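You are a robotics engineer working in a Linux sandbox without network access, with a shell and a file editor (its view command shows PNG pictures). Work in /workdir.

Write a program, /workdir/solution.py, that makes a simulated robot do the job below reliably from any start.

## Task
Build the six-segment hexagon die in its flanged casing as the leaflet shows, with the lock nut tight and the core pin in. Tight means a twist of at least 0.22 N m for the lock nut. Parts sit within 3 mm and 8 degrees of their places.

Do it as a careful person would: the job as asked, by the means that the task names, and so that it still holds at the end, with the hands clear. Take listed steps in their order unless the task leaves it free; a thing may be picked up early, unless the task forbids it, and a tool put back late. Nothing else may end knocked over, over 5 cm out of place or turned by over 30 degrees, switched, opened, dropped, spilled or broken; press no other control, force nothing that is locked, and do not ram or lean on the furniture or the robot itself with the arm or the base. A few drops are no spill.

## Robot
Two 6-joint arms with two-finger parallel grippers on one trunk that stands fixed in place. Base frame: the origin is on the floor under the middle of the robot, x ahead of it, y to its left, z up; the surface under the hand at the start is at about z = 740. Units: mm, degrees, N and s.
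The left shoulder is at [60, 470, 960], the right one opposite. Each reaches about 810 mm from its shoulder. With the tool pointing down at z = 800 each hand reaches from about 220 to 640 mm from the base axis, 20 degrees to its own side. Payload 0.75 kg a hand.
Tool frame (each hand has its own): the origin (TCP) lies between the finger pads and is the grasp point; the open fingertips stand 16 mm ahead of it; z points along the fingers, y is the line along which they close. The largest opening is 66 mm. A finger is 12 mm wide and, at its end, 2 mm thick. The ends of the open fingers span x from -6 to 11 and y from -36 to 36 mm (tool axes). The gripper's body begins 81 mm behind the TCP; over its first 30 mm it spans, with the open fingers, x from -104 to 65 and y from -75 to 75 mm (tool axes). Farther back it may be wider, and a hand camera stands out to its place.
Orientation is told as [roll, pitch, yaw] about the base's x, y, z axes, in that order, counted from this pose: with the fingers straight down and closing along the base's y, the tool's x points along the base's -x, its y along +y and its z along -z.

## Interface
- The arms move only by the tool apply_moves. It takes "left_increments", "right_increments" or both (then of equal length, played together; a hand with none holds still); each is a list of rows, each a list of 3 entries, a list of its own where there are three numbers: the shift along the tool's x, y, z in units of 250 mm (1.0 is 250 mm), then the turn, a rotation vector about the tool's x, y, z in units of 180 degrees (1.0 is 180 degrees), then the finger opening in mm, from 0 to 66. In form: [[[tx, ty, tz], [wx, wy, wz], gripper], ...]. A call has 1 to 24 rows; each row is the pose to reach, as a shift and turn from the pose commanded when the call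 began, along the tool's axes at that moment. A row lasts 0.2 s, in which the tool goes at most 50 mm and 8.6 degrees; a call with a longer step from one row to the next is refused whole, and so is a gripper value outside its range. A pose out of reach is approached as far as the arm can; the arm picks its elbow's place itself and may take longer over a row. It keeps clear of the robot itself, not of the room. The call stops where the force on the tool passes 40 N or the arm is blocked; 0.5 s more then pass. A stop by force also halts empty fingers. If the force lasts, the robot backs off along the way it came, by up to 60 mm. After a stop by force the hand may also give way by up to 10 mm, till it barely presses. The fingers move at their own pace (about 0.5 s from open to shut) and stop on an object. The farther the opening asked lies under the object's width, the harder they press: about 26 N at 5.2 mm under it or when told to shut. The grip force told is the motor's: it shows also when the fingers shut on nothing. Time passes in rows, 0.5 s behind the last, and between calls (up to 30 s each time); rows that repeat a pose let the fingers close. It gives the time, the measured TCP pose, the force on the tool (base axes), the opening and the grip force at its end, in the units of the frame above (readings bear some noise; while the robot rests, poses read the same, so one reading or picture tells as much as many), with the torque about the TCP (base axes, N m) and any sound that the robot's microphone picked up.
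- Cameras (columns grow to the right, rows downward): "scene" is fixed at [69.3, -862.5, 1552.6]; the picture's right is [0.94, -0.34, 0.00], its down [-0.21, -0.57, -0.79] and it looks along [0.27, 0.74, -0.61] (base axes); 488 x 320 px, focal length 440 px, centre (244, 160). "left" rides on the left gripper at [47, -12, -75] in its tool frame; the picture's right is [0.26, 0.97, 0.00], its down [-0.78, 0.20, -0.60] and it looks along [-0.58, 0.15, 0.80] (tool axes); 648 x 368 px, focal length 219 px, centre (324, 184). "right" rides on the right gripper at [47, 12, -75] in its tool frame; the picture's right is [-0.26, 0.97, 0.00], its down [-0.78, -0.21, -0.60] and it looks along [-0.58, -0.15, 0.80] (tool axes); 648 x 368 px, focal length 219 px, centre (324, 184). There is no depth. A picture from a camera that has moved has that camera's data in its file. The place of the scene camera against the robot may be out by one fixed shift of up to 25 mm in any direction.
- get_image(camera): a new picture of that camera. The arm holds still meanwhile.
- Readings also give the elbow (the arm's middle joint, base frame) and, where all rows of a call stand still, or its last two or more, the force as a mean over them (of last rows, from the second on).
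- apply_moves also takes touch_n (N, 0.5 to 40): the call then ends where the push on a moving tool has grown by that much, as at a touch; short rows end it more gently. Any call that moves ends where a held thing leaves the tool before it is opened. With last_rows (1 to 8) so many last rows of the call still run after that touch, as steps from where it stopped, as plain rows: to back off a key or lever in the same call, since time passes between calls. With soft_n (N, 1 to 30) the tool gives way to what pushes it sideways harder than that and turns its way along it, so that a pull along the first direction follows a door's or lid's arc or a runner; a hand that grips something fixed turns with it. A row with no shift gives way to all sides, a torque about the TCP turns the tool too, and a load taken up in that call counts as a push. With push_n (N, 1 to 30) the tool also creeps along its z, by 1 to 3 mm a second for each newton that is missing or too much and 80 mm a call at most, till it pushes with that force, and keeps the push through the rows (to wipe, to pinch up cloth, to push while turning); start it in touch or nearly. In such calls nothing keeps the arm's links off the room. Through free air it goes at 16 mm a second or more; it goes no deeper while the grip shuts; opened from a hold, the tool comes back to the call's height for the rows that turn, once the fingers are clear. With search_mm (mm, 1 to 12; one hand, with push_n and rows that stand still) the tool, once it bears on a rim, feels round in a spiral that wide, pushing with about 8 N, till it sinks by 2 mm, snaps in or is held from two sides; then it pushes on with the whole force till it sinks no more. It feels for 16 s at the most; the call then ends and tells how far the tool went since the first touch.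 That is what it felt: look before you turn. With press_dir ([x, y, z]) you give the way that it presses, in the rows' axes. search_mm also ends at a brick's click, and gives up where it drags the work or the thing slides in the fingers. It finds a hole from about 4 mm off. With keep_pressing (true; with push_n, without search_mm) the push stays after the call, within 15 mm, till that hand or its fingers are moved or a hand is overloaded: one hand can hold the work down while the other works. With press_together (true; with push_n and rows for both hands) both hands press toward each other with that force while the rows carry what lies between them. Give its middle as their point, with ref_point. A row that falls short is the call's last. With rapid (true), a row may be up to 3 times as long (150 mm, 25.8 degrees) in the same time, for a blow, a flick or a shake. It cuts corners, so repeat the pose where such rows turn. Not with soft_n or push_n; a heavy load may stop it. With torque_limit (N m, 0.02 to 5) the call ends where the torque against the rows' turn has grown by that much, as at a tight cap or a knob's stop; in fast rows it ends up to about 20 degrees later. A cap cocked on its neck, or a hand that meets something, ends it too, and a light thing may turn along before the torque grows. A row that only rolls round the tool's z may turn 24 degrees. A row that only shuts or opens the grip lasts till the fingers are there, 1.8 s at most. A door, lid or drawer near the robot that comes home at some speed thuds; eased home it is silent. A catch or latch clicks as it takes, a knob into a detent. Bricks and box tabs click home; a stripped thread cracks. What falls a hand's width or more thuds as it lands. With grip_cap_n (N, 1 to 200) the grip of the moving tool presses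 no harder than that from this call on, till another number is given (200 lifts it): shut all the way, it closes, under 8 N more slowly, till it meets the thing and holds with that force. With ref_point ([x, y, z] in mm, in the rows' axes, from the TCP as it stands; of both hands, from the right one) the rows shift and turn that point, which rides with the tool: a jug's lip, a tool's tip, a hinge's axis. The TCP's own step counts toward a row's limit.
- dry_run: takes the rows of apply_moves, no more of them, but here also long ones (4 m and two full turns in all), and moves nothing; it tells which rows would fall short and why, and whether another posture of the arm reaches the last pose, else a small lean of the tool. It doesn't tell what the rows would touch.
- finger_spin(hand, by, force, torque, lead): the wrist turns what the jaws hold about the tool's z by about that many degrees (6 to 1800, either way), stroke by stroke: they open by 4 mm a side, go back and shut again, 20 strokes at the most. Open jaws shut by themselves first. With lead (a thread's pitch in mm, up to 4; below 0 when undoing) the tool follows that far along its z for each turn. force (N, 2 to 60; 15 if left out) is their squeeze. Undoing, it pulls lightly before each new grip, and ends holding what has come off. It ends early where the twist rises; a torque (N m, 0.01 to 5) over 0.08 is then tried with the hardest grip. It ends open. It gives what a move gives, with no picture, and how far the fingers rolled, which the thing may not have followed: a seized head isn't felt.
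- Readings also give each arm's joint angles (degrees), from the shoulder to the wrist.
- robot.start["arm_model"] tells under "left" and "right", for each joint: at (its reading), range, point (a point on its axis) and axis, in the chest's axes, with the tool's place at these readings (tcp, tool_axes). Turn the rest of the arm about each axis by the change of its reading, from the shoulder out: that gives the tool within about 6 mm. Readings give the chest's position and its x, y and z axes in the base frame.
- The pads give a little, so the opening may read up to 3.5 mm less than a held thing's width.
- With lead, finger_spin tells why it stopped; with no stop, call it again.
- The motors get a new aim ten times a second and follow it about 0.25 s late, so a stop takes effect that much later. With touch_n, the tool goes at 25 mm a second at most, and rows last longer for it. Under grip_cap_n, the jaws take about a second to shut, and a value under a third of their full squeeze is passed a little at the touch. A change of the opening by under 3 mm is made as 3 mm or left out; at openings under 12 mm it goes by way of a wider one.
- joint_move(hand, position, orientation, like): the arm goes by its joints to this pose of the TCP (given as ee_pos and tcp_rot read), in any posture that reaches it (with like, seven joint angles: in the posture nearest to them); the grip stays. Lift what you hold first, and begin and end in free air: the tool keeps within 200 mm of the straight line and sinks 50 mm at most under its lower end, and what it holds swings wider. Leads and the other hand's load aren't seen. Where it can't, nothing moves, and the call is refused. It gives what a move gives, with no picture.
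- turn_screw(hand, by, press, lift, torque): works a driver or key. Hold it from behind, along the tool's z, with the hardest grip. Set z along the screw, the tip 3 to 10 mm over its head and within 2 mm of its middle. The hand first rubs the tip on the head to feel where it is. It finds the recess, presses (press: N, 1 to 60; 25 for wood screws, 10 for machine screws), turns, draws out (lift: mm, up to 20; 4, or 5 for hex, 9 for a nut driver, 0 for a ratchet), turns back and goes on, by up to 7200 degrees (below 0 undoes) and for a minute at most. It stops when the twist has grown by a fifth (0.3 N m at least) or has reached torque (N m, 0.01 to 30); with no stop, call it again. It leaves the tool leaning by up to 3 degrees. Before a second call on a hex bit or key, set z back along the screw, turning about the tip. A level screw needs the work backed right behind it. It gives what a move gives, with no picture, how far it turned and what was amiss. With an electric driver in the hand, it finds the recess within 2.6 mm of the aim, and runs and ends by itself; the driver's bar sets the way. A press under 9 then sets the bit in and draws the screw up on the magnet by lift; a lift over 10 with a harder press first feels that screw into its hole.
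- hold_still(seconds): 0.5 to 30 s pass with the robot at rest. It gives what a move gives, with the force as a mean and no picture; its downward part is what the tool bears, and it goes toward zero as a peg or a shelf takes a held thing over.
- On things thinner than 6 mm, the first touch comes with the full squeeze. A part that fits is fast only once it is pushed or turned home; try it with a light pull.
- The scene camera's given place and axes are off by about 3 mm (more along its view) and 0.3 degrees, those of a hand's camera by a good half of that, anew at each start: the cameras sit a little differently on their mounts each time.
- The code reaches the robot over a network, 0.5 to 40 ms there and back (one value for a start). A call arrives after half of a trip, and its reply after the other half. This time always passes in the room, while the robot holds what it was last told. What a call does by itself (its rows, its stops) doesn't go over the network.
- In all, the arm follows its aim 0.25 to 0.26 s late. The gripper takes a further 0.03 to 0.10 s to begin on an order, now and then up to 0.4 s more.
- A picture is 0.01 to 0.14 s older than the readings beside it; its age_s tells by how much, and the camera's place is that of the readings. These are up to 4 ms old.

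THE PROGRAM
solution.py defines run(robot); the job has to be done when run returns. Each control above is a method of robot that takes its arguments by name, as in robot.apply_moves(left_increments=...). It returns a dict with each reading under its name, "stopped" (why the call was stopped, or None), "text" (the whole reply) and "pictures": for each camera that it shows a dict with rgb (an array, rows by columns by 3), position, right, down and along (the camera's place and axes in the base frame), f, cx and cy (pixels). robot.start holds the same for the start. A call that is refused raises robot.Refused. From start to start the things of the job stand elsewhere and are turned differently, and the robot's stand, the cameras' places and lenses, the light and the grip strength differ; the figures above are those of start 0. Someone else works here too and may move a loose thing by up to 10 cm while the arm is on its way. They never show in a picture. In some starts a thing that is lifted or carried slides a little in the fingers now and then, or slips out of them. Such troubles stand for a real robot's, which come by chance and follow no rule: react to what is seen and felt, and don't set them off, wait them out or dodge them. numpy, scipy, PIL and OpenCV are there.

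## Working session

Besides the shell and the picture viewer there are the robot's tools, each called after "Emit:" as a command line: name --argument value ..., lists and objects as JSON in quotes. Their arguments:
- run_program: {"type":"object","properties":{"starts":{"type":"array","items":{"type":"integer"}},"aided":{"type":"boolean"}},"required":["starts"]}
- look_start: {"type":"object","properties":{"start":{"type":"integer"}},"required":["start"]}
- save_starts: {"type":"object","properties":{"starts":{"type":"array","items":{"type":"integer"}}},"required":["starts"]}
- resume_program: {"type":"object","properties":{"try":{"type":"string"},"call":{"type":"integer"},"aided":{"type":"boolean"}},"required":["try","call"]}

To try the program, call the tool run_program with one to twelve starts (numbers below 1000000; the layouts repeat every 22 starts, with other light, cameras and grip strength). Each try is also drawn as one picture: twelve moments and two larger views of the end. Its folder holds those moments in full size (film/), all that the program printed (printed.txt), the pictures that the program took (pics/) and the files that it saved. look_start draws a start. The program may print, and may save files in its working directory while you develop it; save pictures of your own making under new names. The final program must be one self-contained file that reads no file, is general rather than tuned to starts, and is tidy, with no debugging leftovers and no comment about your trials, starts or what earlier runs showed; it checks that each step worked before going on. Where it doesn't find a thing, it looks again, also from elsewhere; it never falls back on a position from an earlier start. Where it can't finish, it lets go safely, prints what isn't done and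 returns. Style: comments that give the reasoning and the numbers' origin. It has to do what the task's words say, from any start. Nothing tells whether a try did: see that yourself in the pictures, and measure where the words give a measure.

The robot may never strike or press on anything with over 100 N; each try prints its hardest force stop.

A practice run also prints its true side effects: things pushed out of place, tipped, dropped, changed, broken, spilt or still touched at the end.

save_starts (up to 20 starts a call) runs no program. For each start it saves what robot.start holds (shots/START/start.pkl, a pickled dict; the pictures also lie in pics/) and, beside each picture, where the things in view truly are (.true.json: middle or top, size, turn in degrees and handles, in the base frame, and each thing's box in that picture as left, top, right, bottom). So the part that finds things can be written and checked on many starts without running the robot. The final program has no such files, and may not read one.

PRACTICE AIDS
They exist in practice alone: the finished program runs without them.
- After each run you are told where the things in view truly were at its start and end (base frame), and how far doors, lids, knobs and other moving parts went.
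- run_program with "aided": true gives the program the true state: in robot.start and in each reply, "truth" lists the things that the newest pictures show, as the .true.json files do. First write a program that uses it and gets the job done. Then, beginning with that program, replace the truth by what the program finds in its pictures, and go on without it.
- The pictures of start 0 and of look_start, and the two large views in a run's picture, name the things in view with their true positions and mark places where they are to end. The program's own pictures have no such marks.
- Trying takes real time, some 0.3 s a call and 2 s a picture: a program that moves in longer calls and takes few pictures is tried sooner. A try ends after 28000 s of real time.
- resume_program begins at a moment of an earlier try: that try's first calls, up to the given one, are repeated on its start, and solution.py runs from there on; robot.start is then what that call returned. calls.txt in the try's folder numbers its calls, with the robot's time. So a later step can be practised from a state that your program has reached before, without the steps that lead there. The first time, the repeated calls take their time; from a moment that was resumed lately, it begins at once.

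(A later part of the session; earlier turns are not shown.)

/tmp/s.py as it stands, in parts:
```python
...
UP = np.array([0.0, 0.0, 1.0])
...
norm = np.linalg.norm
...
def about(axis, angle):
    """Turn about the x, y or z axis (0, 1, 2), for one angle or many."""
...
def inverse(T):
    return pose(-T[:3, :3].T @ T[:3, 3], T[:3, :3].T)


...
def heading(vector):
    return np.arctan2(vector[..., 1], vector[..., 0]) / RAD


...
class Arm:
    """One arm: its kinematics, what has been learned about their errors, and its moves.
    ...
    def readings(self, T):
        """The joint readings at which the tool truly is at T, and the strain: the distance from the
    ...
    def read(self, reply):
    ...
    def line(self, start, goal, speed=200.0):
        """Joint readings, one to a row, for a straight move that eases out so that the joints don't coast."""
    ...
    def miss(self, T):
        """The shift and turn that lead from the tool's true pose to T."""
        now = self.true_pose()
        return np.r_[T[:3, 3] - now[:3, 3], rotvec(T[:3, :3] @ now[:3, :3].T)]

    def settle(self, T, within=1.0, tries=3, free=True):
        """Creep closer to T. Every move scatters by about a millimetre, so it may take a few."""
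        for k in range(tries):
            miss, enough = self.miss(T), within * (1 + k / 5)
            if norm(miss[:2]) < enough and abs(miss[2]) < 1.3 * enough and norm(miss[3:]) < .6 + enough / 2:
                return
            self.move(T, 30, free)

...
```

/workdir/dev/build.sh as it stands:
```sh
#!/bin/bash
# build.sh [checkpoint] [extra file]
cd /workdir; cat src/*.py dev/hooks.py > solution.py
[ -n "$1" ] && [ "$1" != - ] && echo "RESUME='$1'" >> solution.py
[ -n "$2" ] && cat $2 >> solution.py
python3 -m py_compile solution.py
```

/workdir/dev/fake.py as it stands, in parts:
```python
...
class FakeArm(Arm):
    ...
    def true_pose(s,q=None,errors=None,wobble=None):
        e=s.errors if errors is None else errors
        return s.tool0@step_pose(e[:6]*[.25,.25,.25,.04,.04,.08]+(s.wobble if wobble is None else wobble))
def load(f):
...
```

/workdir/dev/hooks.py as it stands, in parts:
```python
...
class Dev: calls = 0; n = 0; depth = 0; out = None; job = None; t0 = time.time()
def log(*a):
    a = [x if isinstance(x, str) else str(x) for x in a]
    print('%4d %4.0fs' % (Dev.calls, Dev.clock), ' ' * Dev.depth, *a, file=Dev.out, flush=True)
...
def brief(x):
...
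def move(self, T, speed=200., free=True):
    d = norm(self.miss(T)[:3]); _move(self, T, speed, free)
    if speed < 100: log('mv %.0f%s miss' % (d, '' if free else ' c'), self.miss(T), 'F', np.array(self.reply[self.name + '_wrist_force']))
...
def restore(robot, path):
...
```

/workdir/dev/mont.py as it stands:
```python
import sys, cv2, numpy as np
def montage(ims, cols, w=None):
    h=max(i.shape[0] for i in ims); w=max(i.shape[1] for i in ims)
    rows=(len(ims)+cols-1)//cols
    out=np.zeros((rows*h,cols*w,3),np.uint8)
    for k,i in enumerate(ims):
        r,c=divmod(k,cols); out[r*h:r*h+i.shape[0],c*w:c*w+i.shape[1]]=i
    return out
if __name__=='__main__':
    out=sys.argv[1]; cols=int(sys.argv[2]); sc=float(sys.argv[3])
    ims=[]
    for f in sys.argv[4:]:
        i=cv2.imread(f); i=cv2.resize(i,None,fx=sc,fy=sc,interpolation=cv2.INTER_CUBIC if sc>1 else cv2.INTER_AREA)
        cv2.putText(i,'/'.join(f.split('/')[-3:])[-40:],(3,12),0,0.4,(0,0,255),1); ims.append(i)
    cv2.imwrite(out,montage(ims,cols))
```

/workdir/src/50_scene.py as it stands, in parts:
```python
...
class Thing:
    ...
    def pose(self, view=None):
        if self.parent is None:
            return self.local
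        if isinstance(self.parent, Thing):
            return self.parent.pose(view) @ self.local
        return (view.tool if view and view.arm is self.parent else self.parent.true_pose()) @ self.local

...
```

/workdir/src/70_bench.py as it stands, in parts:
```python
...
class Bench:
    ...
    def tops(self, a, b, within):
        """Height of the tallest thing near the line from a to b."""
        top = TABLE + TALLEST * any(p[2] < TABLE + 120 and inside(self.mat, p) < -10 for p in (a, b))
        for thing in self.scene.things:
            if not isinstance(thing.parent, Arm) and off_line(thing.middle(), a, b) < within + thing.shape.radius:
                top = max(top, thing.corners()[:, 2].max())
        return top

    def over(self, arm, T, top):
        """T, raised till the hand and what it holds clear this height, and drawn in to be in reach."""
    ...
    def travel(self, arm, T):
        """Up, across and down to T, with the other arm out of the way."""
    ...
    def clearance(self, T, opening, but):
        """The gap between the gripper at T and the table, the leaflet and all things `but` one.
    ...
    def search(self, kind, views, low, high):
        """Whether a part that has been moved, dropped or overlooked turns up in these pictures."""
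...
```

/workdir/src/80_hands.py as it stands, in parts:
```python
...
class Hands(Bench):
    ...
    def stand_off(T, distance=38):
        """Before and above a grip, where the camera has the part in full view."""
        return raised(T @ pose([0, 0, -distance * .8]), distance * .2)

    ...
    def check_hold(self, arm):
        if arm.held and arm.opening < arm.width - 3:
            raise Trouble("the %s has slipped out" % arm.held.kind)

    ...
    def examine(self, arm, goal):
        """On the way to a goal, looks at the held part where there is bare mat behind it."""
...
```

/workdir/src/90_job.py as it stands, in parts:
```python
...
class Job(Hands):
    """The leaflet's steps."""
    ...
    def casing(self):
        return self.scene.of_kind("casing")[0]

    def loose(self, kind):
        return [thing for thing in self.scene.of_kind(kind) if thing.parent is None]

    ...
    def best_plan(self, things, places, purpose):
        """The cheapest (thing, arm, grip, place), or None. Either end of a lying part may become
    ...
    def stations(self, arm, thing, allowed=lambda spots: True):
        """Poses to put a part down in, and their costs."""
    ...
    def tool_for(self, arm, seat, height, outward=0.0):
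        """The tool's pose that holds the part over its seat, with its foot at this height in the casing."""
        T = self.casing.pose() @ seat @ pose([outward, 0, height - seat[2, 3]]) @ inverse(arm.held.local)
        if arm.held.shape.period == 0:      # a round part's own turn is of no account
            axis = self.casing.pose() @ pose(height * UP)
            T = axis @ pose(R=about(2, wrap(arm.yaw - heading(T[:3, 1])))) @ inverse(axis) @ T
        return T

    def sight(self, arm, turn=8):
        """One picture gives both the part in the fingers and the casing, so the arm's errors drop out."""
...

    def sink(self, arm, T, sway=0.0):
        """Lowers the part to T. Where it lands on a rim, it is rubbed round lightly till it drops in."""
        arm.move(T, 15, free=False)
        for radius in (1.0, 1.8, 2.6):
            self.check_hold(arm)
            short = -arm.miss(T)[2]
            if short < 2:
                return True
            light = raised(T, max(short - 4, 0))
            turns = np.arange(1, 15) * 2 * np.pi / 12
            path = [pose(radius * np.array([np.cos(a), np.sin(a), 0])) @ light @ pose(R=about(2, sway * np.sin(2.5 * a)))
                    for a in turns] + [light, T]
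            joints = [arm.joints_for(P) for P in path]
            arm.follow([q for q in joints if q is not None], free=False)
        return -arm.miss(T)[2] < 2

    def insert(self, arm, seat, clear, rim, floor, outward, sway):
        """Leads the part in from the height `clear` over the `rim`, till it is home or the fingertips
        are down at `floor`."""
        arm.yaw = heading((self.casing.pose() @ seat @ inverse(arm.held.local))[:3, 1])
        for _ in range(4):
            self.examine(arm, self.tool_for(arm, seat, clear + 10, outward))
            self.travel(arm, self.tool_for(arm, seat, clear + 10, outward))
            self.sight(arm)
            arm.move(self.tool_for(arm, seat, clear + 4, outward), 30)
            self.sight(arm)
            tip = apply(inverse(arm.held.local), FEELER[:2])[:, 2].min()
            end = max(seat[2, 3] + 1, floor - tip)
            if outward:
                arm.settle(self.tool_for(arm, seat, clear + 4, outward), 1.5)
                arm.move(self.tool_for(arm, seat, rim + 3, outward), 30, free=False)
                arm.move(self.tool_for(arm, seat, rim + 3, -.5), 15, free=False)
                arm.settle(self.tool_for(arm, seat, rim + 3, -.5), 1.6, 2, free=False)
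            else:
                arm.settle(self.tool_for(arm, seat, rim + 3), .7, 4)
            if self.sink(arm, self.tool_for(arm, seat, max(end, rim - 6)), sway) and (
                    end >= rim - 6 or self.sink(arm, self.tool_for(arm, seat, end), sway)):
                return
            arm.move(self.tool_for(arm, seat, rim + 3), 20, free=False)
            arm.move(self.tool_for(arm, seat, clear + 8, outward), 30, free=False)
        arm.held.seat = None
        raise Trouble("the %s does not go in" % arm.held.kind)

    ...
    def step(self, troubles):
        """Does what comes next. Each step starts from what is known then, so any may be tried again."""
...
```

Emit:
resume_program --try "022_start24" --call 97 --aided true

```text
start 24: the program ran to its end; ended at 529 s after 132 calls; force stops 0; side effects: hex ejector is still touched; picture: runs/025_start24/film.png
truly, at the start (base frame, mm): flanged casing middle [509.0, 43.0, 757.0], turned -76.0 degrees; hex ejector middle [467.0, -167.0, 759.0], turned -66.0 degrees; carbide segment middle [353.0, 124.0, 754.0], turned 9.0 degrees; carbide segment middle [454.0, 192.0, 754.0], turned 100.0 degrees; carbide segment middle [429.0, 82.0, 754.0], turned -157.0 degrees; carbide segment middle [642.0, 87.0, 754.0], turned 148.0 degrees; carbide segment middle [530.0, 163.0, 754.0], turned 133.0 degrees; carbide segment middle [434.0, -11.0, 754.0], turned 137.0 degrees; clamp ring middle [603.0, -162.0, 748.0], turned 72.0 degrees; core pin middle [611.0, -87.0, 779.0], turned -91.0 degrees; lock nut middle [470.0, -108.0, 755.0], turned -1.0 degrees
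truly, at the end (base frame, mm): flanged casing middle [476.0, 125.0, 757.0], turned -78.0 degrees; hex ejector middle [475.0, 125.0, 794.0], turned -17.0 degrees; carbide segment middle [353.0, 124.0, 754.0], turned 9.0 degrees; carbide segment middle [454.0, 192.0, 754.0], turned 100.0 degrees; carbide segment middle [429.0, 82.0, 754.0], turned -157.0 degrees; carbide segment middle [642.0, 87.0, 754.0], turned 148.0 degrees; carbide segment middle [530.0, 163.0, 754.0], turned 133.0 degrees; carbide segment middle [434.0, -11.0, 754.0], turned 137.0 degrees; clamp ring middle [603.0, -162.0, 748.0], turned 72.0 degrees; core pin middle [611.0, -87.0, 779.0], turned -91.0 degrees; lock nut middle [470.0, -108.0, 755.0], turned -1.0 degrees; pin block middle [611.0, -66.0, 753.0], turned -91.0 degrees; leaflet middle [783.0, 28.0, 873.0], turned -89.0 degrees; blue piercing punch middle [560.0, 471.0, 779.0], turned -90.0 degrees; yellow hexagon punch middle [560.0, 515.0, 778.0], turned -90.0 degrees; punch stand middle [560.0, 515.0, 752.0], turned -90.0 degrees
EXC SystemError('done')
calls 229 real 543 cpu 8 {'apply': (105, 502), 'get_i': (15, 12), 'joint': (12, 20)}
```

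```bash
cd /workdir && grep -E 'SEARCH|held|TROUBLE|Error|SLIP' runs/025_start24/log.txt | sed 's/  */ /g' | cut -c1-330 | head -40
```

```text
 115 222s held [ -0.3 0.4 32.1 -0.3 0.5 150.1] open 12.7
 118 227s held [ -0.3 0.4 32.1 -0.3 0.5 150.1] open 12.7
 123 244s !! apply_moves left joints allow a turn about the tool's z of: [220.0, -120.0] | the left tool went since the first touch: [-3.3, 3.1, -13.9] | stopped in row 4 (left hand): it sank and bears again, or is held from two sides; the commanded pose is now the measured one
 123 244s SEARCH 0 0 0 6 10s [ 0.3 -0.5 0.5 0.7 0.7 0.0] 12.7 the left tool went since the first touch: [-3.3, 3.1, -13.9] | stopped in row 4 (left hand): it sank and bears again, or is held from two sides; the commanded pose is now the measured one
 129 251s held [ -0.3 0.4 32.1 -0.3 0.5 150.1] open 12.7
 132 270s SEARCH 2 0 0 6 15s [-15.1 -1.9 -13.7 0.2 0.0 0.2] 12.7 the left tool went since the first touch: [9.3, 4.4, -0.1]
 138 277s held [ -0.3 0.4 32.1 -0.3 0.5 150.1] open 12.7
 141 290s !! apply_moves left joints allow a turn about the tool's z of: [220.0, -120.0] | the left tool went since the first touch: [-6.0, 1.0, -14.0] | stopped in row 4 (left hand): it sank and bears again, or is held from two sides; the commanded pose is now the measured one
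 141 290s SEARCH 0 2 0 6 10s [ 2.4 -0.9 0.6 0.9 1.1 0.0] 12.7 the left tool went since the first touch: [-6.0, 1.0, -14.0] | stopped in row 4 (left hand): it sank and bears again, or is held from two sides; the commanded pose is now the measured one
 147 297s held [ -0.3 0.4 32.1 -0.3 0.5 150.1] open 12.7
 151 312s !! apply_moves left joints allow a turn about the tool's z of: [230.0, -120.0] | the left tool went since the first touch: [-4.3, 3.3, -13.8] | stopped in row 4 (left hand): it sank and bears again, or is held from two sides; the commanded pose is now the measured one
 151 312s SEARCH -2 0 0 6 10s [ 2.7 -0.2 0.3 0.7 1.9 -0.0] 12.7 the left tool went since the first touch: [-4.3, 3.3, -13.8] | stopped in row 4 (left hand): it sank and bears again, or is held from two sides; the commanded pose is now the measured one
 157 320s held [ -0.3 0.4 32.1 -0.3 0.5 150.1] open 12.7
 161 340s SEARCH 0 -2 0 6 15s [-14.0 0.5 -13.8 0.7 0.4 0.4] 12.7 the left tool went since the first touch: [9.7, 4.8, 0.0]
 167 347s held [ -0.3 0.4 32.1 -0.3 0.5 150.1] open 12.7
 169 364s SEARCH 2 -2 3 6 14s [-15.0 -2.1 -13.5 0.6 0.4 -2.5] 12.7 the left tool went since the first touch: [9.4, 6.3, 0.0]
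 175 372s held [ -0.3 0.4 32.1 -0.3 0.5 150.1] open 12.7
 178 384s !! apply_moves left joints allow a turn about the tool's z of: [220.0, -120.0] | the left tool went since the first touch: [1.0, 0.8, -10.7] | stopped in row 4 (left hand): it sank and bears again, or is held from two sides; the commanded pose is now the measured one
 178 384s SEARCH -2 2 -3 6 8s [-1.9 0.5 -2.7 -0.1 -0.2 3.2] 12.7 the left tool went since the first touch: [1.0, 0.8, -10.7] | stopped in row 4 (left hand): it sank and bears again, or is held from two sides; the commanded pose is now the measured one
 184 391s held [ -0.3 0.4 32.1 -0.3 0.5 150.1] open 12.7
 189 416s SEARCH 0 0 6 6 18s [-2.0 -1.2 -9.2 0.9 0.2 -4.8] 12.7 the left tool went since the first touch: [-1.9, 3.7, -4.3]
 195 423s held [ 3.5 0.3 31.9 8.2 2.6 149.7] open 12.7
 195 423s held [ 3.5 0.3 31.9 8.2 2.6 149.7] open 12.7
 198 443s SEARCH 3 0 0 3 16s [-11.1 -8.4 -13.3 0.7 0.2 0.5] 12.7 the left tool went since the first touch: [4.7, 11.5, -0.1]
 204 450s held [ 3.5 0.3 31.9 8.2 2.6 149.7] open 12.7
 208 470s SEARCH 0 -3 0 3 15s [ -7.2 -3.0 -13.5 0.5 0.3 0.2] 12.7 the left tool went since the first touch: [3.7, 9.2, 0.0]
 214 477s held [ 3.5 0.3 31.9 8.2 2.6 149.7] open 12.7
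 218 501s SEARCH 2 2 0 10 18s [ -3.9 2.8 -13.3 1.2 2.0 -0.4] 12.7 the left tool went since the first touch: [-0.7, -2.0, -0.4]
 224 508s held [ 3.5 0.3 31.9 8.2 2.6 149.7] open 12.7
 226 525s SEARCH -2 -2 0 10 15s [-13.1 2.2 -13.0 0.8 0.8 0.1] 12.7 the left tool went since the first touch: [9.8, 4.7, 0.0]
 raise SystemError('done')
SystemError: done
```

```bash
cd /workdir && cat dev/ed.py
python3 - <<'E'
exec(open('/workdir/dev/ed.py').read())
s=open('/workdir/src/90_job.py').read()
a=s.index('    def sink('); b=s.index('    def insert(')
s=s[:a]+'''    def sink(self, arm, T, sway=0.0):
        """Lowers the part to T. Where it lands on a rim, it is rubbed round lightly till it drops in.
        The soft arm skids outward as it presses, so the aim leads the tool by as much as it lagged before."""
        aim, turns = T, np.arange(1, 13) * 2 * np.pi / 10
        arm.move(T, 15, free=False)
        for radius in (0, .8, 1.4, 2, 2.6):
            self.check_hold(arm)
            short, lag = -arm.miss(T)[2], arm.miss(aim)[:3]
            if short < 2:
                return True
            if lag[2] > -2:
                aim, radius = T, 0
            else:                       # 5 mm below the touch, the arm presses with about 3 N
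                aim = pose(short * UP + np.clip(lag * 5 / -lag[2], -5, 4)) @ T
            path = [pose(radius * np.array([np.cos(a), np.sin(a), 0])) @ aim @ pose(R=about(2, sway * np.sin(2.5 * a)))
                    for a in turns if radius] + [aim] * 2
            arm.follow([q for q in map(arm.joints_for, path) if q is not None], free=False)
        return -arm.miss(T)[2] < 2

'''+s[b:]
open('/workdir/src/90_job.py','w').write(s)
E
cat > dev/x31.py <<'E'
_follow = Arm.follow
def follow(self, path, free=True):
    _follow(self, path, free)
    if getattr(Dev, 'T', None) is not None: Dev.trace.append(self.miss(Dev.T)[:3])
Arm.follow = follow
def EXTRA(job):
    def insert(arm, seat, clear, rim, floor, outward, sway):
        arm.yaw = heading((job.casing.pose() @ seat @ inverse(arm.held.local))[:3, 1])
        job.examine(arm, job.tool_for(arm, seat, clear + 10, outward))
        for k, (dx, dy, yaw) in enumerate([(0,0,0),(1.5,0,0),(0,1.5,0),(-1.5,0,0),(0,-1.5,0),(0,0,0),(1.5,-1.5,2),(-1.5,1.5,-2),(0,0,4),(0,0,-4),(2.5,0,0),(0,-2.5,0),(-2.5,0,0),(0,2.5,0),(0,0,0)]):
            job.travel(arm, job.tool_for(arm, seat, clear + 8, outward))
            job.sight(arm)
            tool = lambda h: pose([dx, dy, 0]) @ job.tool_for(arm, seat @ pose(R=about(2, yaw)), h)
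            arm.move(tool(rim + 3), 30); arm.settle(tool(rim + 3), .7, 4)
            Dev.T = job.tool_for(arm, seat, rim - 6); Dev.trace = []
            ok = job.sink(arm, tool(rim - 6), sway)
            log('SEARCH', dx, dy, yaw, ok, *Dev.trace); Dev.T = None
            arm.move(job.tool_for(arm, seat, rim + 3), 20, free=False)
            arm.move(job.tool_for(arm, seat, clear + 8, outward), 30, free=False)
        raise SystemError('done')
    Job.insert = lambda s, *a: insert(*a)
    job.step(0)
E
dev/build.sh runs/022_start24/cp97.pkl dev/x31.py
```

```text
def sub(f,a,b):
    f='/workdir/'+f; s=open(f).read(); assert s.count(a)==1,(f,a,s.count(a)); open(f,'w').write(s.replace(a,b))
def between(f,a,b,new):
    f='/workdir/'+f; s=open(f).read(); i=s.index(a); j=s.index(b,i) if b else len(s); open(f,'w').write(s[:i]+new+s[j:])
```

Emit:
resume_program --try "022_start24" --call 97

```text
start 24: the program ran to its end; ended at 513 s after 185 calls; force stops 0; side effects: hex ejector is still touched; picture: runs/026_start24/film.png
truly, at the start (base frame, mm): flanged casing middle [509.0, 43.0, 757.0], turned -76.0 degrees; hex ejector middle [467.0, -167.0, 759.0], turned -66.0 degrees; carbide segment middle [353.0, 124.0, 754.0], turned 9.0 degrees; carbide segment middle [454.0, 192.0, 754.0], turned 100.0 degrees; carbide segment middle [429.0, 82.0, 754.0], turned -157.0 degrees; carbide segment middle [642.0, 87.0, 754.0], turned 148.0 degrees; carbide segment middle [530.0, 163.0, 754.0], turned 133.0 degrees; carbide segment middle [434.0, -11.0, 754.0], turned 137.0 degrees; clamp ring middle [603.0, -162.0, 748.0], turned 72.0 degrees; core pin middle [611.0, -87.0, 779.0], turned -91.0 degrees; lock nut middle [470.0, -108.0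, 755.0], turned -1.0 degrees
truly, at the end (base frame, mm): flanged casing middle [466.0, 128.0, 757.0], turned -77.0 degrees; hex ejector middle [466.0, 128.0, 792.0], turned -17.0 degrees; carbide segment middle [353.0, 124.0, 754.0], turned 9.0 degrees; carbide segment middle [454.0, 192.0, 754.0], turned 100.0 degrees; carbide segment middle [429.0, 82.0, 754.0], turned -157.0 degrees; carbide segment middle [642.0, 87.0, 754.0], turned 148.0 degrees; carbide segment middle [530.0, 163.0, 754.0], turned 133.0 degrees; carbide segment middle [434.0, -11.0, 754.0], turned 137.0 degrees; clamp ring middle [603.0, -162.0, 748.0], turned 72.0 degrees; core pin middle [611.0, -87.0, 779.0], turned -91.0 degrees; lock nut middle [470.0, -108.0, 755.0], turned -1.0 degrees; pin block middle [611.0, -66.0, 753.0], turned -91.0 degrees; leaflet middle [783.0, 28.0, 873.0], turned -89.0 degrees; blue piercing punch middle [560.0, 471.0, 779.0], turned -90.0 degrees; yellow hexagon punch middle [560.0, 515.0, 778.0], turned -90.0 degrees; punch stand middle [560.0, 515.0, 752.0], turned -90.0 degrees
EXC SystemError('done')
calls 282 real 499 cpu 8 {'apply': (167, 476), 'get_i': (18, 14)}
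```

```bash
cd /workdir && grep -E 'SEARCH|TROUBLE|Error|SLIP' runs/026_start24/log.txt | sed 's/  */ /g' | cut -c1-330 | head -40;  grep held runs/026_start24/log.txt | sed 's/.*held//' | uniq
```

```text
 124 238s SEARCH 0 0 0 True [-0.3 1.3 -6.0] [-0.4 1.3 -6.0] [ 0.6 -0.2 -1.9]
 134 255s SEARCH 1.5 0 0 True [-2.6 1.8 -6.1] [-2.6 1.7 -6.0] [ 0.6 -0.5 -1.4]
 144 270s SEARCH 0 1.5 0 True [-0.2 -0.1 -0.4]
 155 288s SEARCH -1.5 0 0 True [ 0.2 0.5 -5.4] [ 0.7 -0.4 -2.5] [ 2.4 -1.3 -1.5]
 166 306s SEARCH 0 -1.5 0 True [-1.2 1.9 -6.3] [-1.3 2.1 -6.2] [ 0.7 -0.4 -2.3] [ 0.3 -0.0 -1.4]
 178 325s SEARCH 0 0 0 True [-0.1 1.7 -6.3] [-0.2 1.7 -6.2] [ 0.7 -0.5 -1.7]
 192 354s SEARCH 1.5 -1.5 2 False [-2.8 2.8 -5.9] [-2.9 2.7 -5.8] [-0.9 0.8 -5.9] [-1.3 0.8 -5.9] [-0.4 1.1 -6.0] [-2.2 2.2 -5.8]
 204 371s SEARCH -1.5 1.5 -2 True [ 0.8 -0.2 -2.1] [ 1.4 -1.0 1.3]
 211 381s SEARCH 0 0 4 True [ 0.2 -0.4 -0.7]
 221 398s SEARCH 0 0 -4 True [-1.6 2.0 -5.8] [-0.6 0.9 -5.8] [ 1.1 -0.3 -1.9]
 235 427s SEARCH 2.5 0 0 False [-3.6 1.9 -6.1] [-3.6 1.8 -6.1] [-1.3 -1.7 -6.2] [-2.6 -1.0 -6.0] [-2.6 0.4 -6.2] [-2.5 0.3 -6.3]
 247 451s SEARCH 0 -2.5 0 True [-0.0 3.1 -5.9] [-1.2 4.2 -6.1] [ 1.2 0.8 -6.1] [-1.8 3.6 -5.8] [ 0.6 -0.5 -1.5]
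 259 475s SEARCH -2.5 0 0 True [ 1.6 1.6 -5.8] [ 1.1 1.7 -5.9] [ 1.7 -1.3 -4.9] [ 3.4 -2.2 -2.1] [ 3.4 -1.8 2.4]
 269 492s SEARCH 0 2.5 0 True [ 0.2 -2.1 -6.1] [-0.1 -1.3 -6.2] [ 0.6 -0.4 -2.4] [ 0.7 -0.6 -0.7]
 280 510s SEARCH 0 0 0 True [-1.2 1.7 -6.2] [-1.3 1.7 -6.2] [ 0.9 -0.7 -2.1] [ 0.2 0.1 -1.2]
 raise SystemError('done')
SystemError: done
 [ -0.2   0.4  33.2  -0.5   0.6 150.0] open 12.7
```

```bash
cd /workdir && cat > dev/bias.py <<'E'
import glob,re,pickle,numpy as np,collections,sys
np.set_printoptions(precision=2,suppress=True)
S=collections.defaultdict(list)
for d in sorted(glob.glob('/workdir/runs/%s_*'%sys.argv[1])):
    per=collections.defaultdict(list); held=False
    for l in open(d+'/log.txt'):
        m=re.search(r'adj v(\d+)',l)
        if m: n=int(m[1]); held='*' in l and 'cas' in l
        m=re.search(r'truth +(\w+) z(\d+) t(\d+)\[(.*?)\]',l)
        if m and held:
            e=np.array(m[4].split(),float); v=pickle.load(open(d+'/v%03d.pkl'%n,'rb'))
            if np.linalg.norm(e)<5: per[m[1]].append(np.r_[e@v['tool'][:3,:3],e])
    for k in per: S[k].append(np.mean(per[k],0))
for k in S: print(k,len(S[k]),'tool/base mean',np.mean(S[k],0),'sd',np.std(S[k],0))
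E
python3 dev/bias.py 022
```

```text
eje 10 tool/base mean [-0.14 -0.19 -0.    0.11 -0.35 -0.01] sd [0.62 0.46 0.75 0.67 0.31 0.73]
seg 9 tool/base mean [-0.12 -0.02 -0.21 -0.04 -0.24  0.22] sd [0.42 0.27 0.51 0.38 0.33 0.5 ]
rin 9 tool/base mean [-0.25  0.08 -0.91 -0.03 -0.32  0.94] sd [0.54 0.54 0.8  0.71 0.29 0.74]
nut 9 tool/base mean [ 0.38  0.03 -0.57 -0.23 -0.13  0.58] sd [0.51 0.51 0.75 0.72 0.23 0.75]
```

```bash
cd /workdir && sed -i 's/for radius in (0, .8, 1.4, 2, 2.6):/for radius in (.8, 1.4, 2, 2.6, 1.4):/' src/90_job.py; n=$(grep -n -m1 -E 'SLIP|slipped' runs/021_start2/log.txt | cut -d: -f1); sed -n "$((n-22)),$((n+2))p" runs/021_start2/log.txt | grep -v -E 'confirm' | sed 's/  */ /g' | cut -c1-200
```

```text
 190 356s held [-0.2 0.2 31.1 0.5 0.3 90.7] open 12.8
 190 356s truth eje z796 t0[-1.4 -1.5 0.1]
 191 358s mv 7 miss [ 1.1 0.2 -1.6 -0.2 -0.2 0.4] F [-2.3 1.9 -0.5]
 192 358s adj v42 tool [ 0.0 -0.2 -0.1 0.0 -0.0 -0.0] eje* 0.71 d0.4 seg 0.62 d0.1 seg 0.63 d0.1 cas 0.32 d2.8
 192 358s held [-0.0 0.2 30.8 0.6 0.3 91.1] open 12.8
 192 358s truth eje z791 t0[-1.7 -1.4 -0.3]
 193 360s mv 7 miss [-1.0 0.7 -0.5 0.3 0.2 0.0] F [ 2.2 -2.0 0.4]
 194 361s mv 1 miss [-0.1 -0.2 0.3 -0.0 -0.0 0.1] F [ 0.0 -0.6 -1.4]
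 194 361s > sink left [483.7 123.1 799.1] y-164 3
 195 363s mv 9 c miss [-1.0 0.8 -5.6 0.3 0.4 0.2] F [-2.0 1.9 1.6]
 198 375s < sink False [-2.7 1.1 -5.8 0.3 0.3 -0.3]
 199 377s mv 4 c miss [-0.4 0.1 3.2 0.1 -0.2 -0.2] F [ 2.6 -2.3 -1.7]
 200 378s mv 12 c miss [ 0.4 -1.0 3.0 -0.1 -0.3 -0.2] F [-0.8 0.2 -0.5]
 201 378s adj v43 tool [-0.3 -0.1 0.0 0.0 -0.0 0.0] eje* 0.72 d0.2 seg 0.62 d0.1 seg 0.64 d0.1 cas 0.27 d2.8
 201 378s held [-0.0 0.3 30.6 0.5 0.3 91.1] open 12.8
 201 378s truth eje z790 t1[-1.1 -1.8 0.1]
 201 378s > forget casing@[480.4 122.6 757.3]
 201 378s TROUBLE the casing is not where it was
 201 378s TROUBLE the casing is not where it was
 201 378s > seek casing [480.4 122.6 740.0]
 211 395s > search casing (v44,v45,v46) [340.4 -17.4] [620.4 262.6]
 211 395s > find_casing (v44,v45,v46) [340.4 -17.4] [620.4 262.6]
 212 399s SLIP at (array([480.0, 122.4, 949.9]), 'ejector') [476.8, 123.7, 866.5] [261.5, -425.1, 997.7]
 212 399s !! apply_moves left joints allow a turn about the tool's z of: [170.0, -170.0] | stopped in row 12 (left hand): the held thing left the tool; the commanded pose is now the measured one
 213 400s TROUBLE the left arm's move ended early (stopped in row 12 (left hand): the held thing left the tool; the commanded pose is now the measured one)
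```

```bash
cd /workdir && cat dev/lib.py | head -20; cat dev/all12.sh; cat dev/an12.py | head -50
```

```text
import sys,pickle,json,glob,time; sys.path.insert(0,'/workdir/dev')
for _f in sorted(glob.glob('/workdir/src/*.py')): exec(compile(open(_f).read(),_f,'exec'))
from mont import montage
np.set_printoptions(precision=2,suppress=True,linewidth=220,floatmode='fixed',sign=' ')
NAMES={'flanged casing':'casing','hex ejector':'ejector','carbide segment':'segment','clamp ring':'ring','lock nut':'nut','core pin':'pin','pin block':'block'}
def truth(s):
    out={}
    for f in glob.glob(f'/workdir/shots/{s%22}/pics/*.true.json'):
        for t in json.load(open(f))['things']: out[(t['name'],*t['centre'])]=t
    return [(NAMES.get(t['name'],t['name']),np.array(t['centre']),t['yaw'],t['tilt']) for t in out.values()]
def survey(s):
    st,LOG=pickle.load(open(glob.glob(f'/workdir/runs/*_start{s}/survey.pkl')[0],'rb'))
    class R: start=st
    arms={n:Arm(R,n) for n in ('left','right')}; views=[]
    for n,tag,pic,q,o in LOG:
        arms[n].q=q; arms[n].opening=o; views.append(View(arms[n],pic))
    return R,list(arms.values()),views
def ortho(v,im=None,box=(150,800,-550,600),sc=1.5,z=740):
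    X,Y=np.meshgrid(np.arange(box[1],box[0],-sc),np.arange(box[3],box[2],-sc),indexing='ij'); P=np.stack([X,Y,X*0+z],-1)
    return (v.rgb[:,:,::-1] if im is None else im)[v.spot(P)],v.sees(P)
export OMP_NUM_THREADS=1; cd /workdir; (timeout 500 python3 dev/an12.py 0 1 2 3 4 5 6 7 8 9 10 2>&1 | cut -c1-330 | tail -30) > /tmp/a.txt & (timeout 500 python3 dev/an12.py 11 12 13 14 15 16 17 18 19 20 21 2>&1 | cut -c1-330 | tail -30) > /tmp/b.txt; wait; cat /tmp/a.txt /tmp/b.txt
# offline: play the whole plan for each layout with nominal arms
exec(open('/workdir/dev/lib.py').read())
class Done(Exception): pass
def sim(s, mod=None):
    st=pickle.load(open(f'/workdir/shots/{s}/start.pkl','rb'))
    class R: start=st
    job=Job(R); tr=truth(s); out=[]
    seen=set()
    for k,c,yaw,tilt in tr:
        if k in SHAPES and not (k=='nut' and c[1]>330) :
            if k=='nut' and 'nut' in seen: continue
            seen.add(k)
            T=standing(c[0],c[1],yaw)
            if k=='pin': T=raised(T,6)
            if k=='ejector' and tilt: T=T@LYING[k][0]
            job.scene.add(Thing(k,T))
    if not job.scene.of_kind('block'):
        T=job.scene.of_kind('pin')[0].local; job.scene.add(Thing('block',raised(T,-6)@pose([-21,0,0])))
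    for k in WANTED: WANTED[k]=len(job.scene.of_kind(k))
    ys=np.array([t.middle()[1] for t in job.scene.things]); y0=np.median(ys)
    job.mat=ConvexHull(np.array([[215,y0-330],[215,y0+330],[680,y0-330],[680,y0+330]])).equations; job.leaflet=standing(690,y0,0)
    def pick(arm,thing,grip): job.cur=(arm,thing,grip); job.busy={arm}; T=thing.pose()@grip.tool; out.append('%s:%s%d'%(arm.name[0],thing.kind[:3],np.degrees(np.arccos(-T[2,2]))+.5))
    def sd(arm,place): job.scene.put(job.cur[1],resting(job.cur[1].kind,place)); out[-1]+='>(%d,%d%s)'%(*place[:2,3],' L%d'%np.degrees(np.arccos(np.clip(place[2,0],-1,1))) if lies(place) else '')
    def build_in(arm,t): job.scene.put(t,t.seat,job.casing)
    def screw(): job.twist=1
    def slide(arm,thing,grip,place): out.append('%s:SLIDE%s%d>(%d,%d)'%(arm.name[0],thing.kind[:3],np.degrees(np.arccos(-(thing.pose()@grip.tool)[2,2]))+.5,*place[:2,3])); job.scene.put(thing,place); job.busy={arm}
    def slide_die(d): out.append('SLIDEDIE>(%d,%d)'%tuple((job.casing.middle()+d)[:2])); job.scene.put(job.casing,pose(d)@job.casing.local)
    job.slide_die=slide_die; job.pick=pick; job.set_down=sd; job.build_in=build_in; job.screw=screw; job.slide=slide
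    if mod: mod(job)
    t=time.time()
    for i in range(30):
        if not job.to_do(): break
        try: job.step(0)
        except Done: pass
        except Trouble as e: out.append('TROUBLE '+str(e)); break
    print(s,len(out),'%.0fs'%(time.time()-t),' '.join(out))
if __name__=='__main__':
    for s in map(int,sys.argv[1:]): sim(s)
```

```bash
cd /workdir && cat > dev/an20.py <<'E'
exec(open('/workdir/dev/lib.py').read()); exec(open('/workdir/dev/hooks.py').read())
Dev.out=open('/dev/null','w')
class R: pass
job=restore(R,'runs/022_start31/cp62.pkl')
for t in job.scene.things: print(brief(t),end=' ')
print(job.leaflet[:3,3])
thing=job.loose('ejector')[0]
plan=job.best_plan([thing], {arm: job.stations(arm, thing) for arm in job.arms}, "carry")
_,arm,grip,place=plan; T=thing.pose()@grip.tool; print(arm.name,brief(grip),arm.readings(T),arm.readings(job.stand_off(T)), job.clearance(T,grip.opening,thing), job.clearance(job.stand_off(T),66,thing))
S=job.stand_off(T); now=arm.true_pose(); top=job.tops(now[:3,3],S[:3,3],75); print('top',top,'now',now[:3,3],arm.q)
for extra in range(0,121,15):
    try:
        stops=[job.over(arm,P,top+extra) for P in (now,S)]; way=[arm.true_pose(q) for q in arm.line(*map(arm.joints_for, stops))]
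        print(extra,stops[1][:3,3],np.array([job.clearance(P,arm.grip,None) for P in way]).astype(int))
    except Trouble as e: print(extra,e)
E
OMP_NUM_THREADS=1 python3 dev/an20.py 2>&1 | cut -c1-400 | tail -20
```

```text
segment@[ 423.5 -155.1  754.0] segment@[ 486.2  123.7  754.0] nut@[521.6 -31.9 754.9] segment@[ 518.5 -164.8  754.0] segment@[409.1 -40.4 754.0] segment@[ 398.4  197.3  754.0] ring@[ 355.7 -265.7  748.0] segment@[ 557.7  293.8  754.0] pin@[ 597.2 -208.5  779.0] casing@[ 316.9   59.4  757.1] ejector@[ 639.2   24.7  759.0] block@[ 603.3 -187.8  752.9] [670.0 -36.0 740.0]
left grip(lean 55 w 14) (array([-35.2,  66.5,  50.3, -43.8,  13.0,  49.4]), array( 571.1)) (array([-34.7,  57.8,  63.3, -64.4,  10.8,  70.6]), array( inf)) 19.00434362347605 37.08221010776755
top 777.410728260471 now [ 567.8   85.2  810.1] [ -34.4   46.7   85.0 -126.6   12.2  133.8]
0 [ 568.1   84.0  810.7] [ 40  40  39]
15 [ 563.3   87.6  825.7] [ 56  56  56]
30 [ 615.9   47.7  840.7] [ 68  68  69  67  65  62  60  60  56  50  44  41  39  39]
45 [ 615.9   47.7  855.7] [ 74  77  74  72  71  71  70  70  69  66  59  53  50  49  49]
60 [ 615.9   47.7  870.7] [ 80  85  83  79  77  77  77  77  76  74  69  62  61  61  61]
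75 [ 615.9   47.7  885.7] [ 90  91  93  93  89  85  84  84  83  82  81  79  73  73  73  73]
90 [ 615.9   47.7  900.7] [ 108  101  102  103  103   96   93   91   91   89   90   89   85   85   85   85]
105 [ 615.9   47.7  915.7] [ 102  102  103   97   97   98   99]
120 [ 615.9   47.7  930.7] [ 114  113  109  110  111  111]
```

```bash
cd /workdir && for s in 22 34; do n=$(grep -n -m1 -E 'TROUBLE' runs/022_start$s/log.txt | cut -d: -f1); sed -n "$((n-12)),$((n))p" runs/022_start$s/log.txt | grep -v -E 'confirm' | sed 's/  */ /g' | cut -c1-150; done;  grep -E 'roll|nut at' runs/022_start26/log.txt | sed 's/  */ /g' | cut -c1-150
```

```text
 300 507s adj v58 tool [-0.1 -0.1 -0.5 0.3 -0.0 -0.1] seg 0.86 d0.3
 301 509s mv 5 miss [ 0.5 -1.2 1.3 -0.4 -0.1 -0.0] F [-2.8 3.2 -0.2]
 302 511s mv 13 c miss [-0.1 0.6 -0.5 0.1 0.2 -0.1] F [-0.1 -1.3 1.2]
 303 512s fingers 0 -> 10.7 33.0
 304 514s mv 27 miss [-0.3 -0.9 2.1 -0.2 -0.1 -0.1] F [ 0.0 0.9 -1.1]
 304 514s > set_down left [456.0 100.0 740.0] y60
 307 518s adj v59 tool [0.0 0.0 0.0 0.0 0.0 0.0] seg* 0.84 d0.5
 307 518s held [11.8 0.1 15.6 26.0 26.2 86.8] open 10.7
 307 518s adj v59 tool [0.0 0.0 0.0 0.0 0.0 0.0] 
 307 518s held [11.8 0.1 15.6 26.0 26.2 86.8] open 10.7
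 307 518s TROUBLE out of the left arm's reach
 353 594s mv 8 miss [-1.1 0.4 0.6 0.2 0.3 -0.2] F [3.1 1.8 0.2]
 354 595s mv 13 c miss [ 0.7 0.1 -1.3 0.0 -0.3 -0.2] F [-3.9 -2.5 -0.4]
 355 597s mv 2 miss [ 0.8 1.5 1.7 0.2 -0.2 0.1] F [ 1.3 1.2 -0.4]
 356 598s mv 2 miss [ 0.1 -0.2 -0.7 -0.1 -0.1 -0.3] F [-4.4 -1.5 1.0]
 357 600s fingers 0 -> 17.2 21.1
 358 602s mv 27 miss [ 0.1 0.6 4.4 0.0 -0.3 0.3] F [ 4.8 3.2 -2.4]
 358 602s > set_down right [ 516.0 -176.0 740.0] y60
 361 606s adj v67 tool [0.0 0.0 0.0 0.0 0.0 0.0] seg* 0.77 d1.0
 361 606s held [ 11.2 -2.9 17.0 43.9 12.4 144.7] open 17.2
 361 606s adj v67 tool [-0.2 0.1 0.3 -0.1 -0.0 -0.1] 
 361 606s held [ 11.2 -2.9 17.0 43.9 12.4 144.7] open 17.2
 361 606s truth 
 361 606s TROUBLE out of the right arm's reach
 437 724s roll 228 {'push_n': 6, 'torque_limit': 0.15} -> 0.07 F [-3.9 -5.7 7.6] z 60.4 q 114
 440 726s nut at 30.7 [(349, 15, 785, -154, 0)] [(349, 15, 757, 24, 0)]
 445 745s roll 228 {'push_n': 6, 'torque_limit': 0.15} -> 0.08 F [-2.8 -5.4 9.5] z 58.1 q 114
 448 747s nut at 29.5 [(350, 17, 784, -21, 0)] [(350, 17, 757, 23, 0)]
 453 766s roll 228 {'push_n': 6, 'torque_limit': 0.15} -> 0.06 F [-4.7 -7.6 8.5] z 57.4 q 114
 456 768s nut at 28.2 [(351, 18, 783, 129, 0)] [(351, 18, 757, 22, 0)]
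 467 794s roll 228 {'push_n': 6, 'torque_limit': 0.15} -> 0.09 F [-6.8 -9.7 9.0] z 55.7 q 113
 470 797s nut at 26.9 [(352, 20, 782, -99, 0)] [(352, 20, 757, 21, 0)]
 476 816s roll 228 {'push_n': 6, 'torque_limit': 0.15} -> None F [1.8 3.4 0.5] z 54.0 q 92
 479 818s nut at 26.0 [(354, 23, 781, 61, 0)] [(354, 23, 757, 16, 0)]
 485 833s roll 18 {'push_n': 6.96} -> 0.33 F [-3.9 -8.6 7.0] z 55.0 q -43
 486 835s roll 8 {'push_n': 6.96} -> 0.4 F [-2.3 -5.9 6.9] z 54.0 q -35
 489 837s nut at 26.0 [(355, 28, 781, 41, 0)] [(355, 28, 757, 3, 0)]
 505 865s nut at 26.0 [(351, 15, 781, 41, 0)] [(351, 15, 757, 3, 0)]
 512 880s roll 18 {'push_n': 6.869999999999999} -> 0.38 F [-0.3 0.6 9.7] z 54.6 q -43
 513 882s roll 8 {'push_n': 6.869999999999999} -> 0.41 F [-0.8 0.8 7.1] z 53.9 q -35
 516 884s nut at 26.0 [(353, 14, 781, 24, 0)] [(353, 14, 757, -14, 0)]
 525 898s nut at 26.0 [(352, 14, 781, 25, 0)] [(352, 14, 757, -12, 0)]
 532 912s roll 18 {'push_n': 6.84} -> 0.32 F [-1.4 3.5 4.3] z 55.6 q -43
 533 914s roll 8 {'push_n': 6.84} -> 0.38 F [-1.1 -0.9 7.3] z 55.2 q -35
 536 917s nut at 26.0 [(355, 11, 781, 2, 0)] [(355, 11, 757, -35, 0)]
 543 930s roll 18 {'push_n': 7.14} -> 0.33 F [-1.2 2.0 6.7] z 55.1 q -43
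 544 933s roll 8 {'push_n': 7.14} -> 0.43 F [-2.9 3.3 8.4] z 54.2 q -35
 547 936s nut at 26.0 [(356, 9, 781, -14, 0)] [(356, 9, 757, -50, 0)]
 557 951s nut at 26.0 [(354, 11, 781, -12, 0)] [(354, 11, 757, -49, 0)]
 562 962s roll 18 {'push_n': 6.930000000000001} -> 0.36 F [-3.0 3.2 5.3] z 53.8 q -43
 563 964s roll 8 {'push_n': 6.930000000000001} -> 0.41 F [-2.3 3.0 7.6] z 52.3 q -35
 566 967s nut at 26.0 [(357, 8, 781, -29, 0)] [(357, 8, 757, -66, 0)]
```

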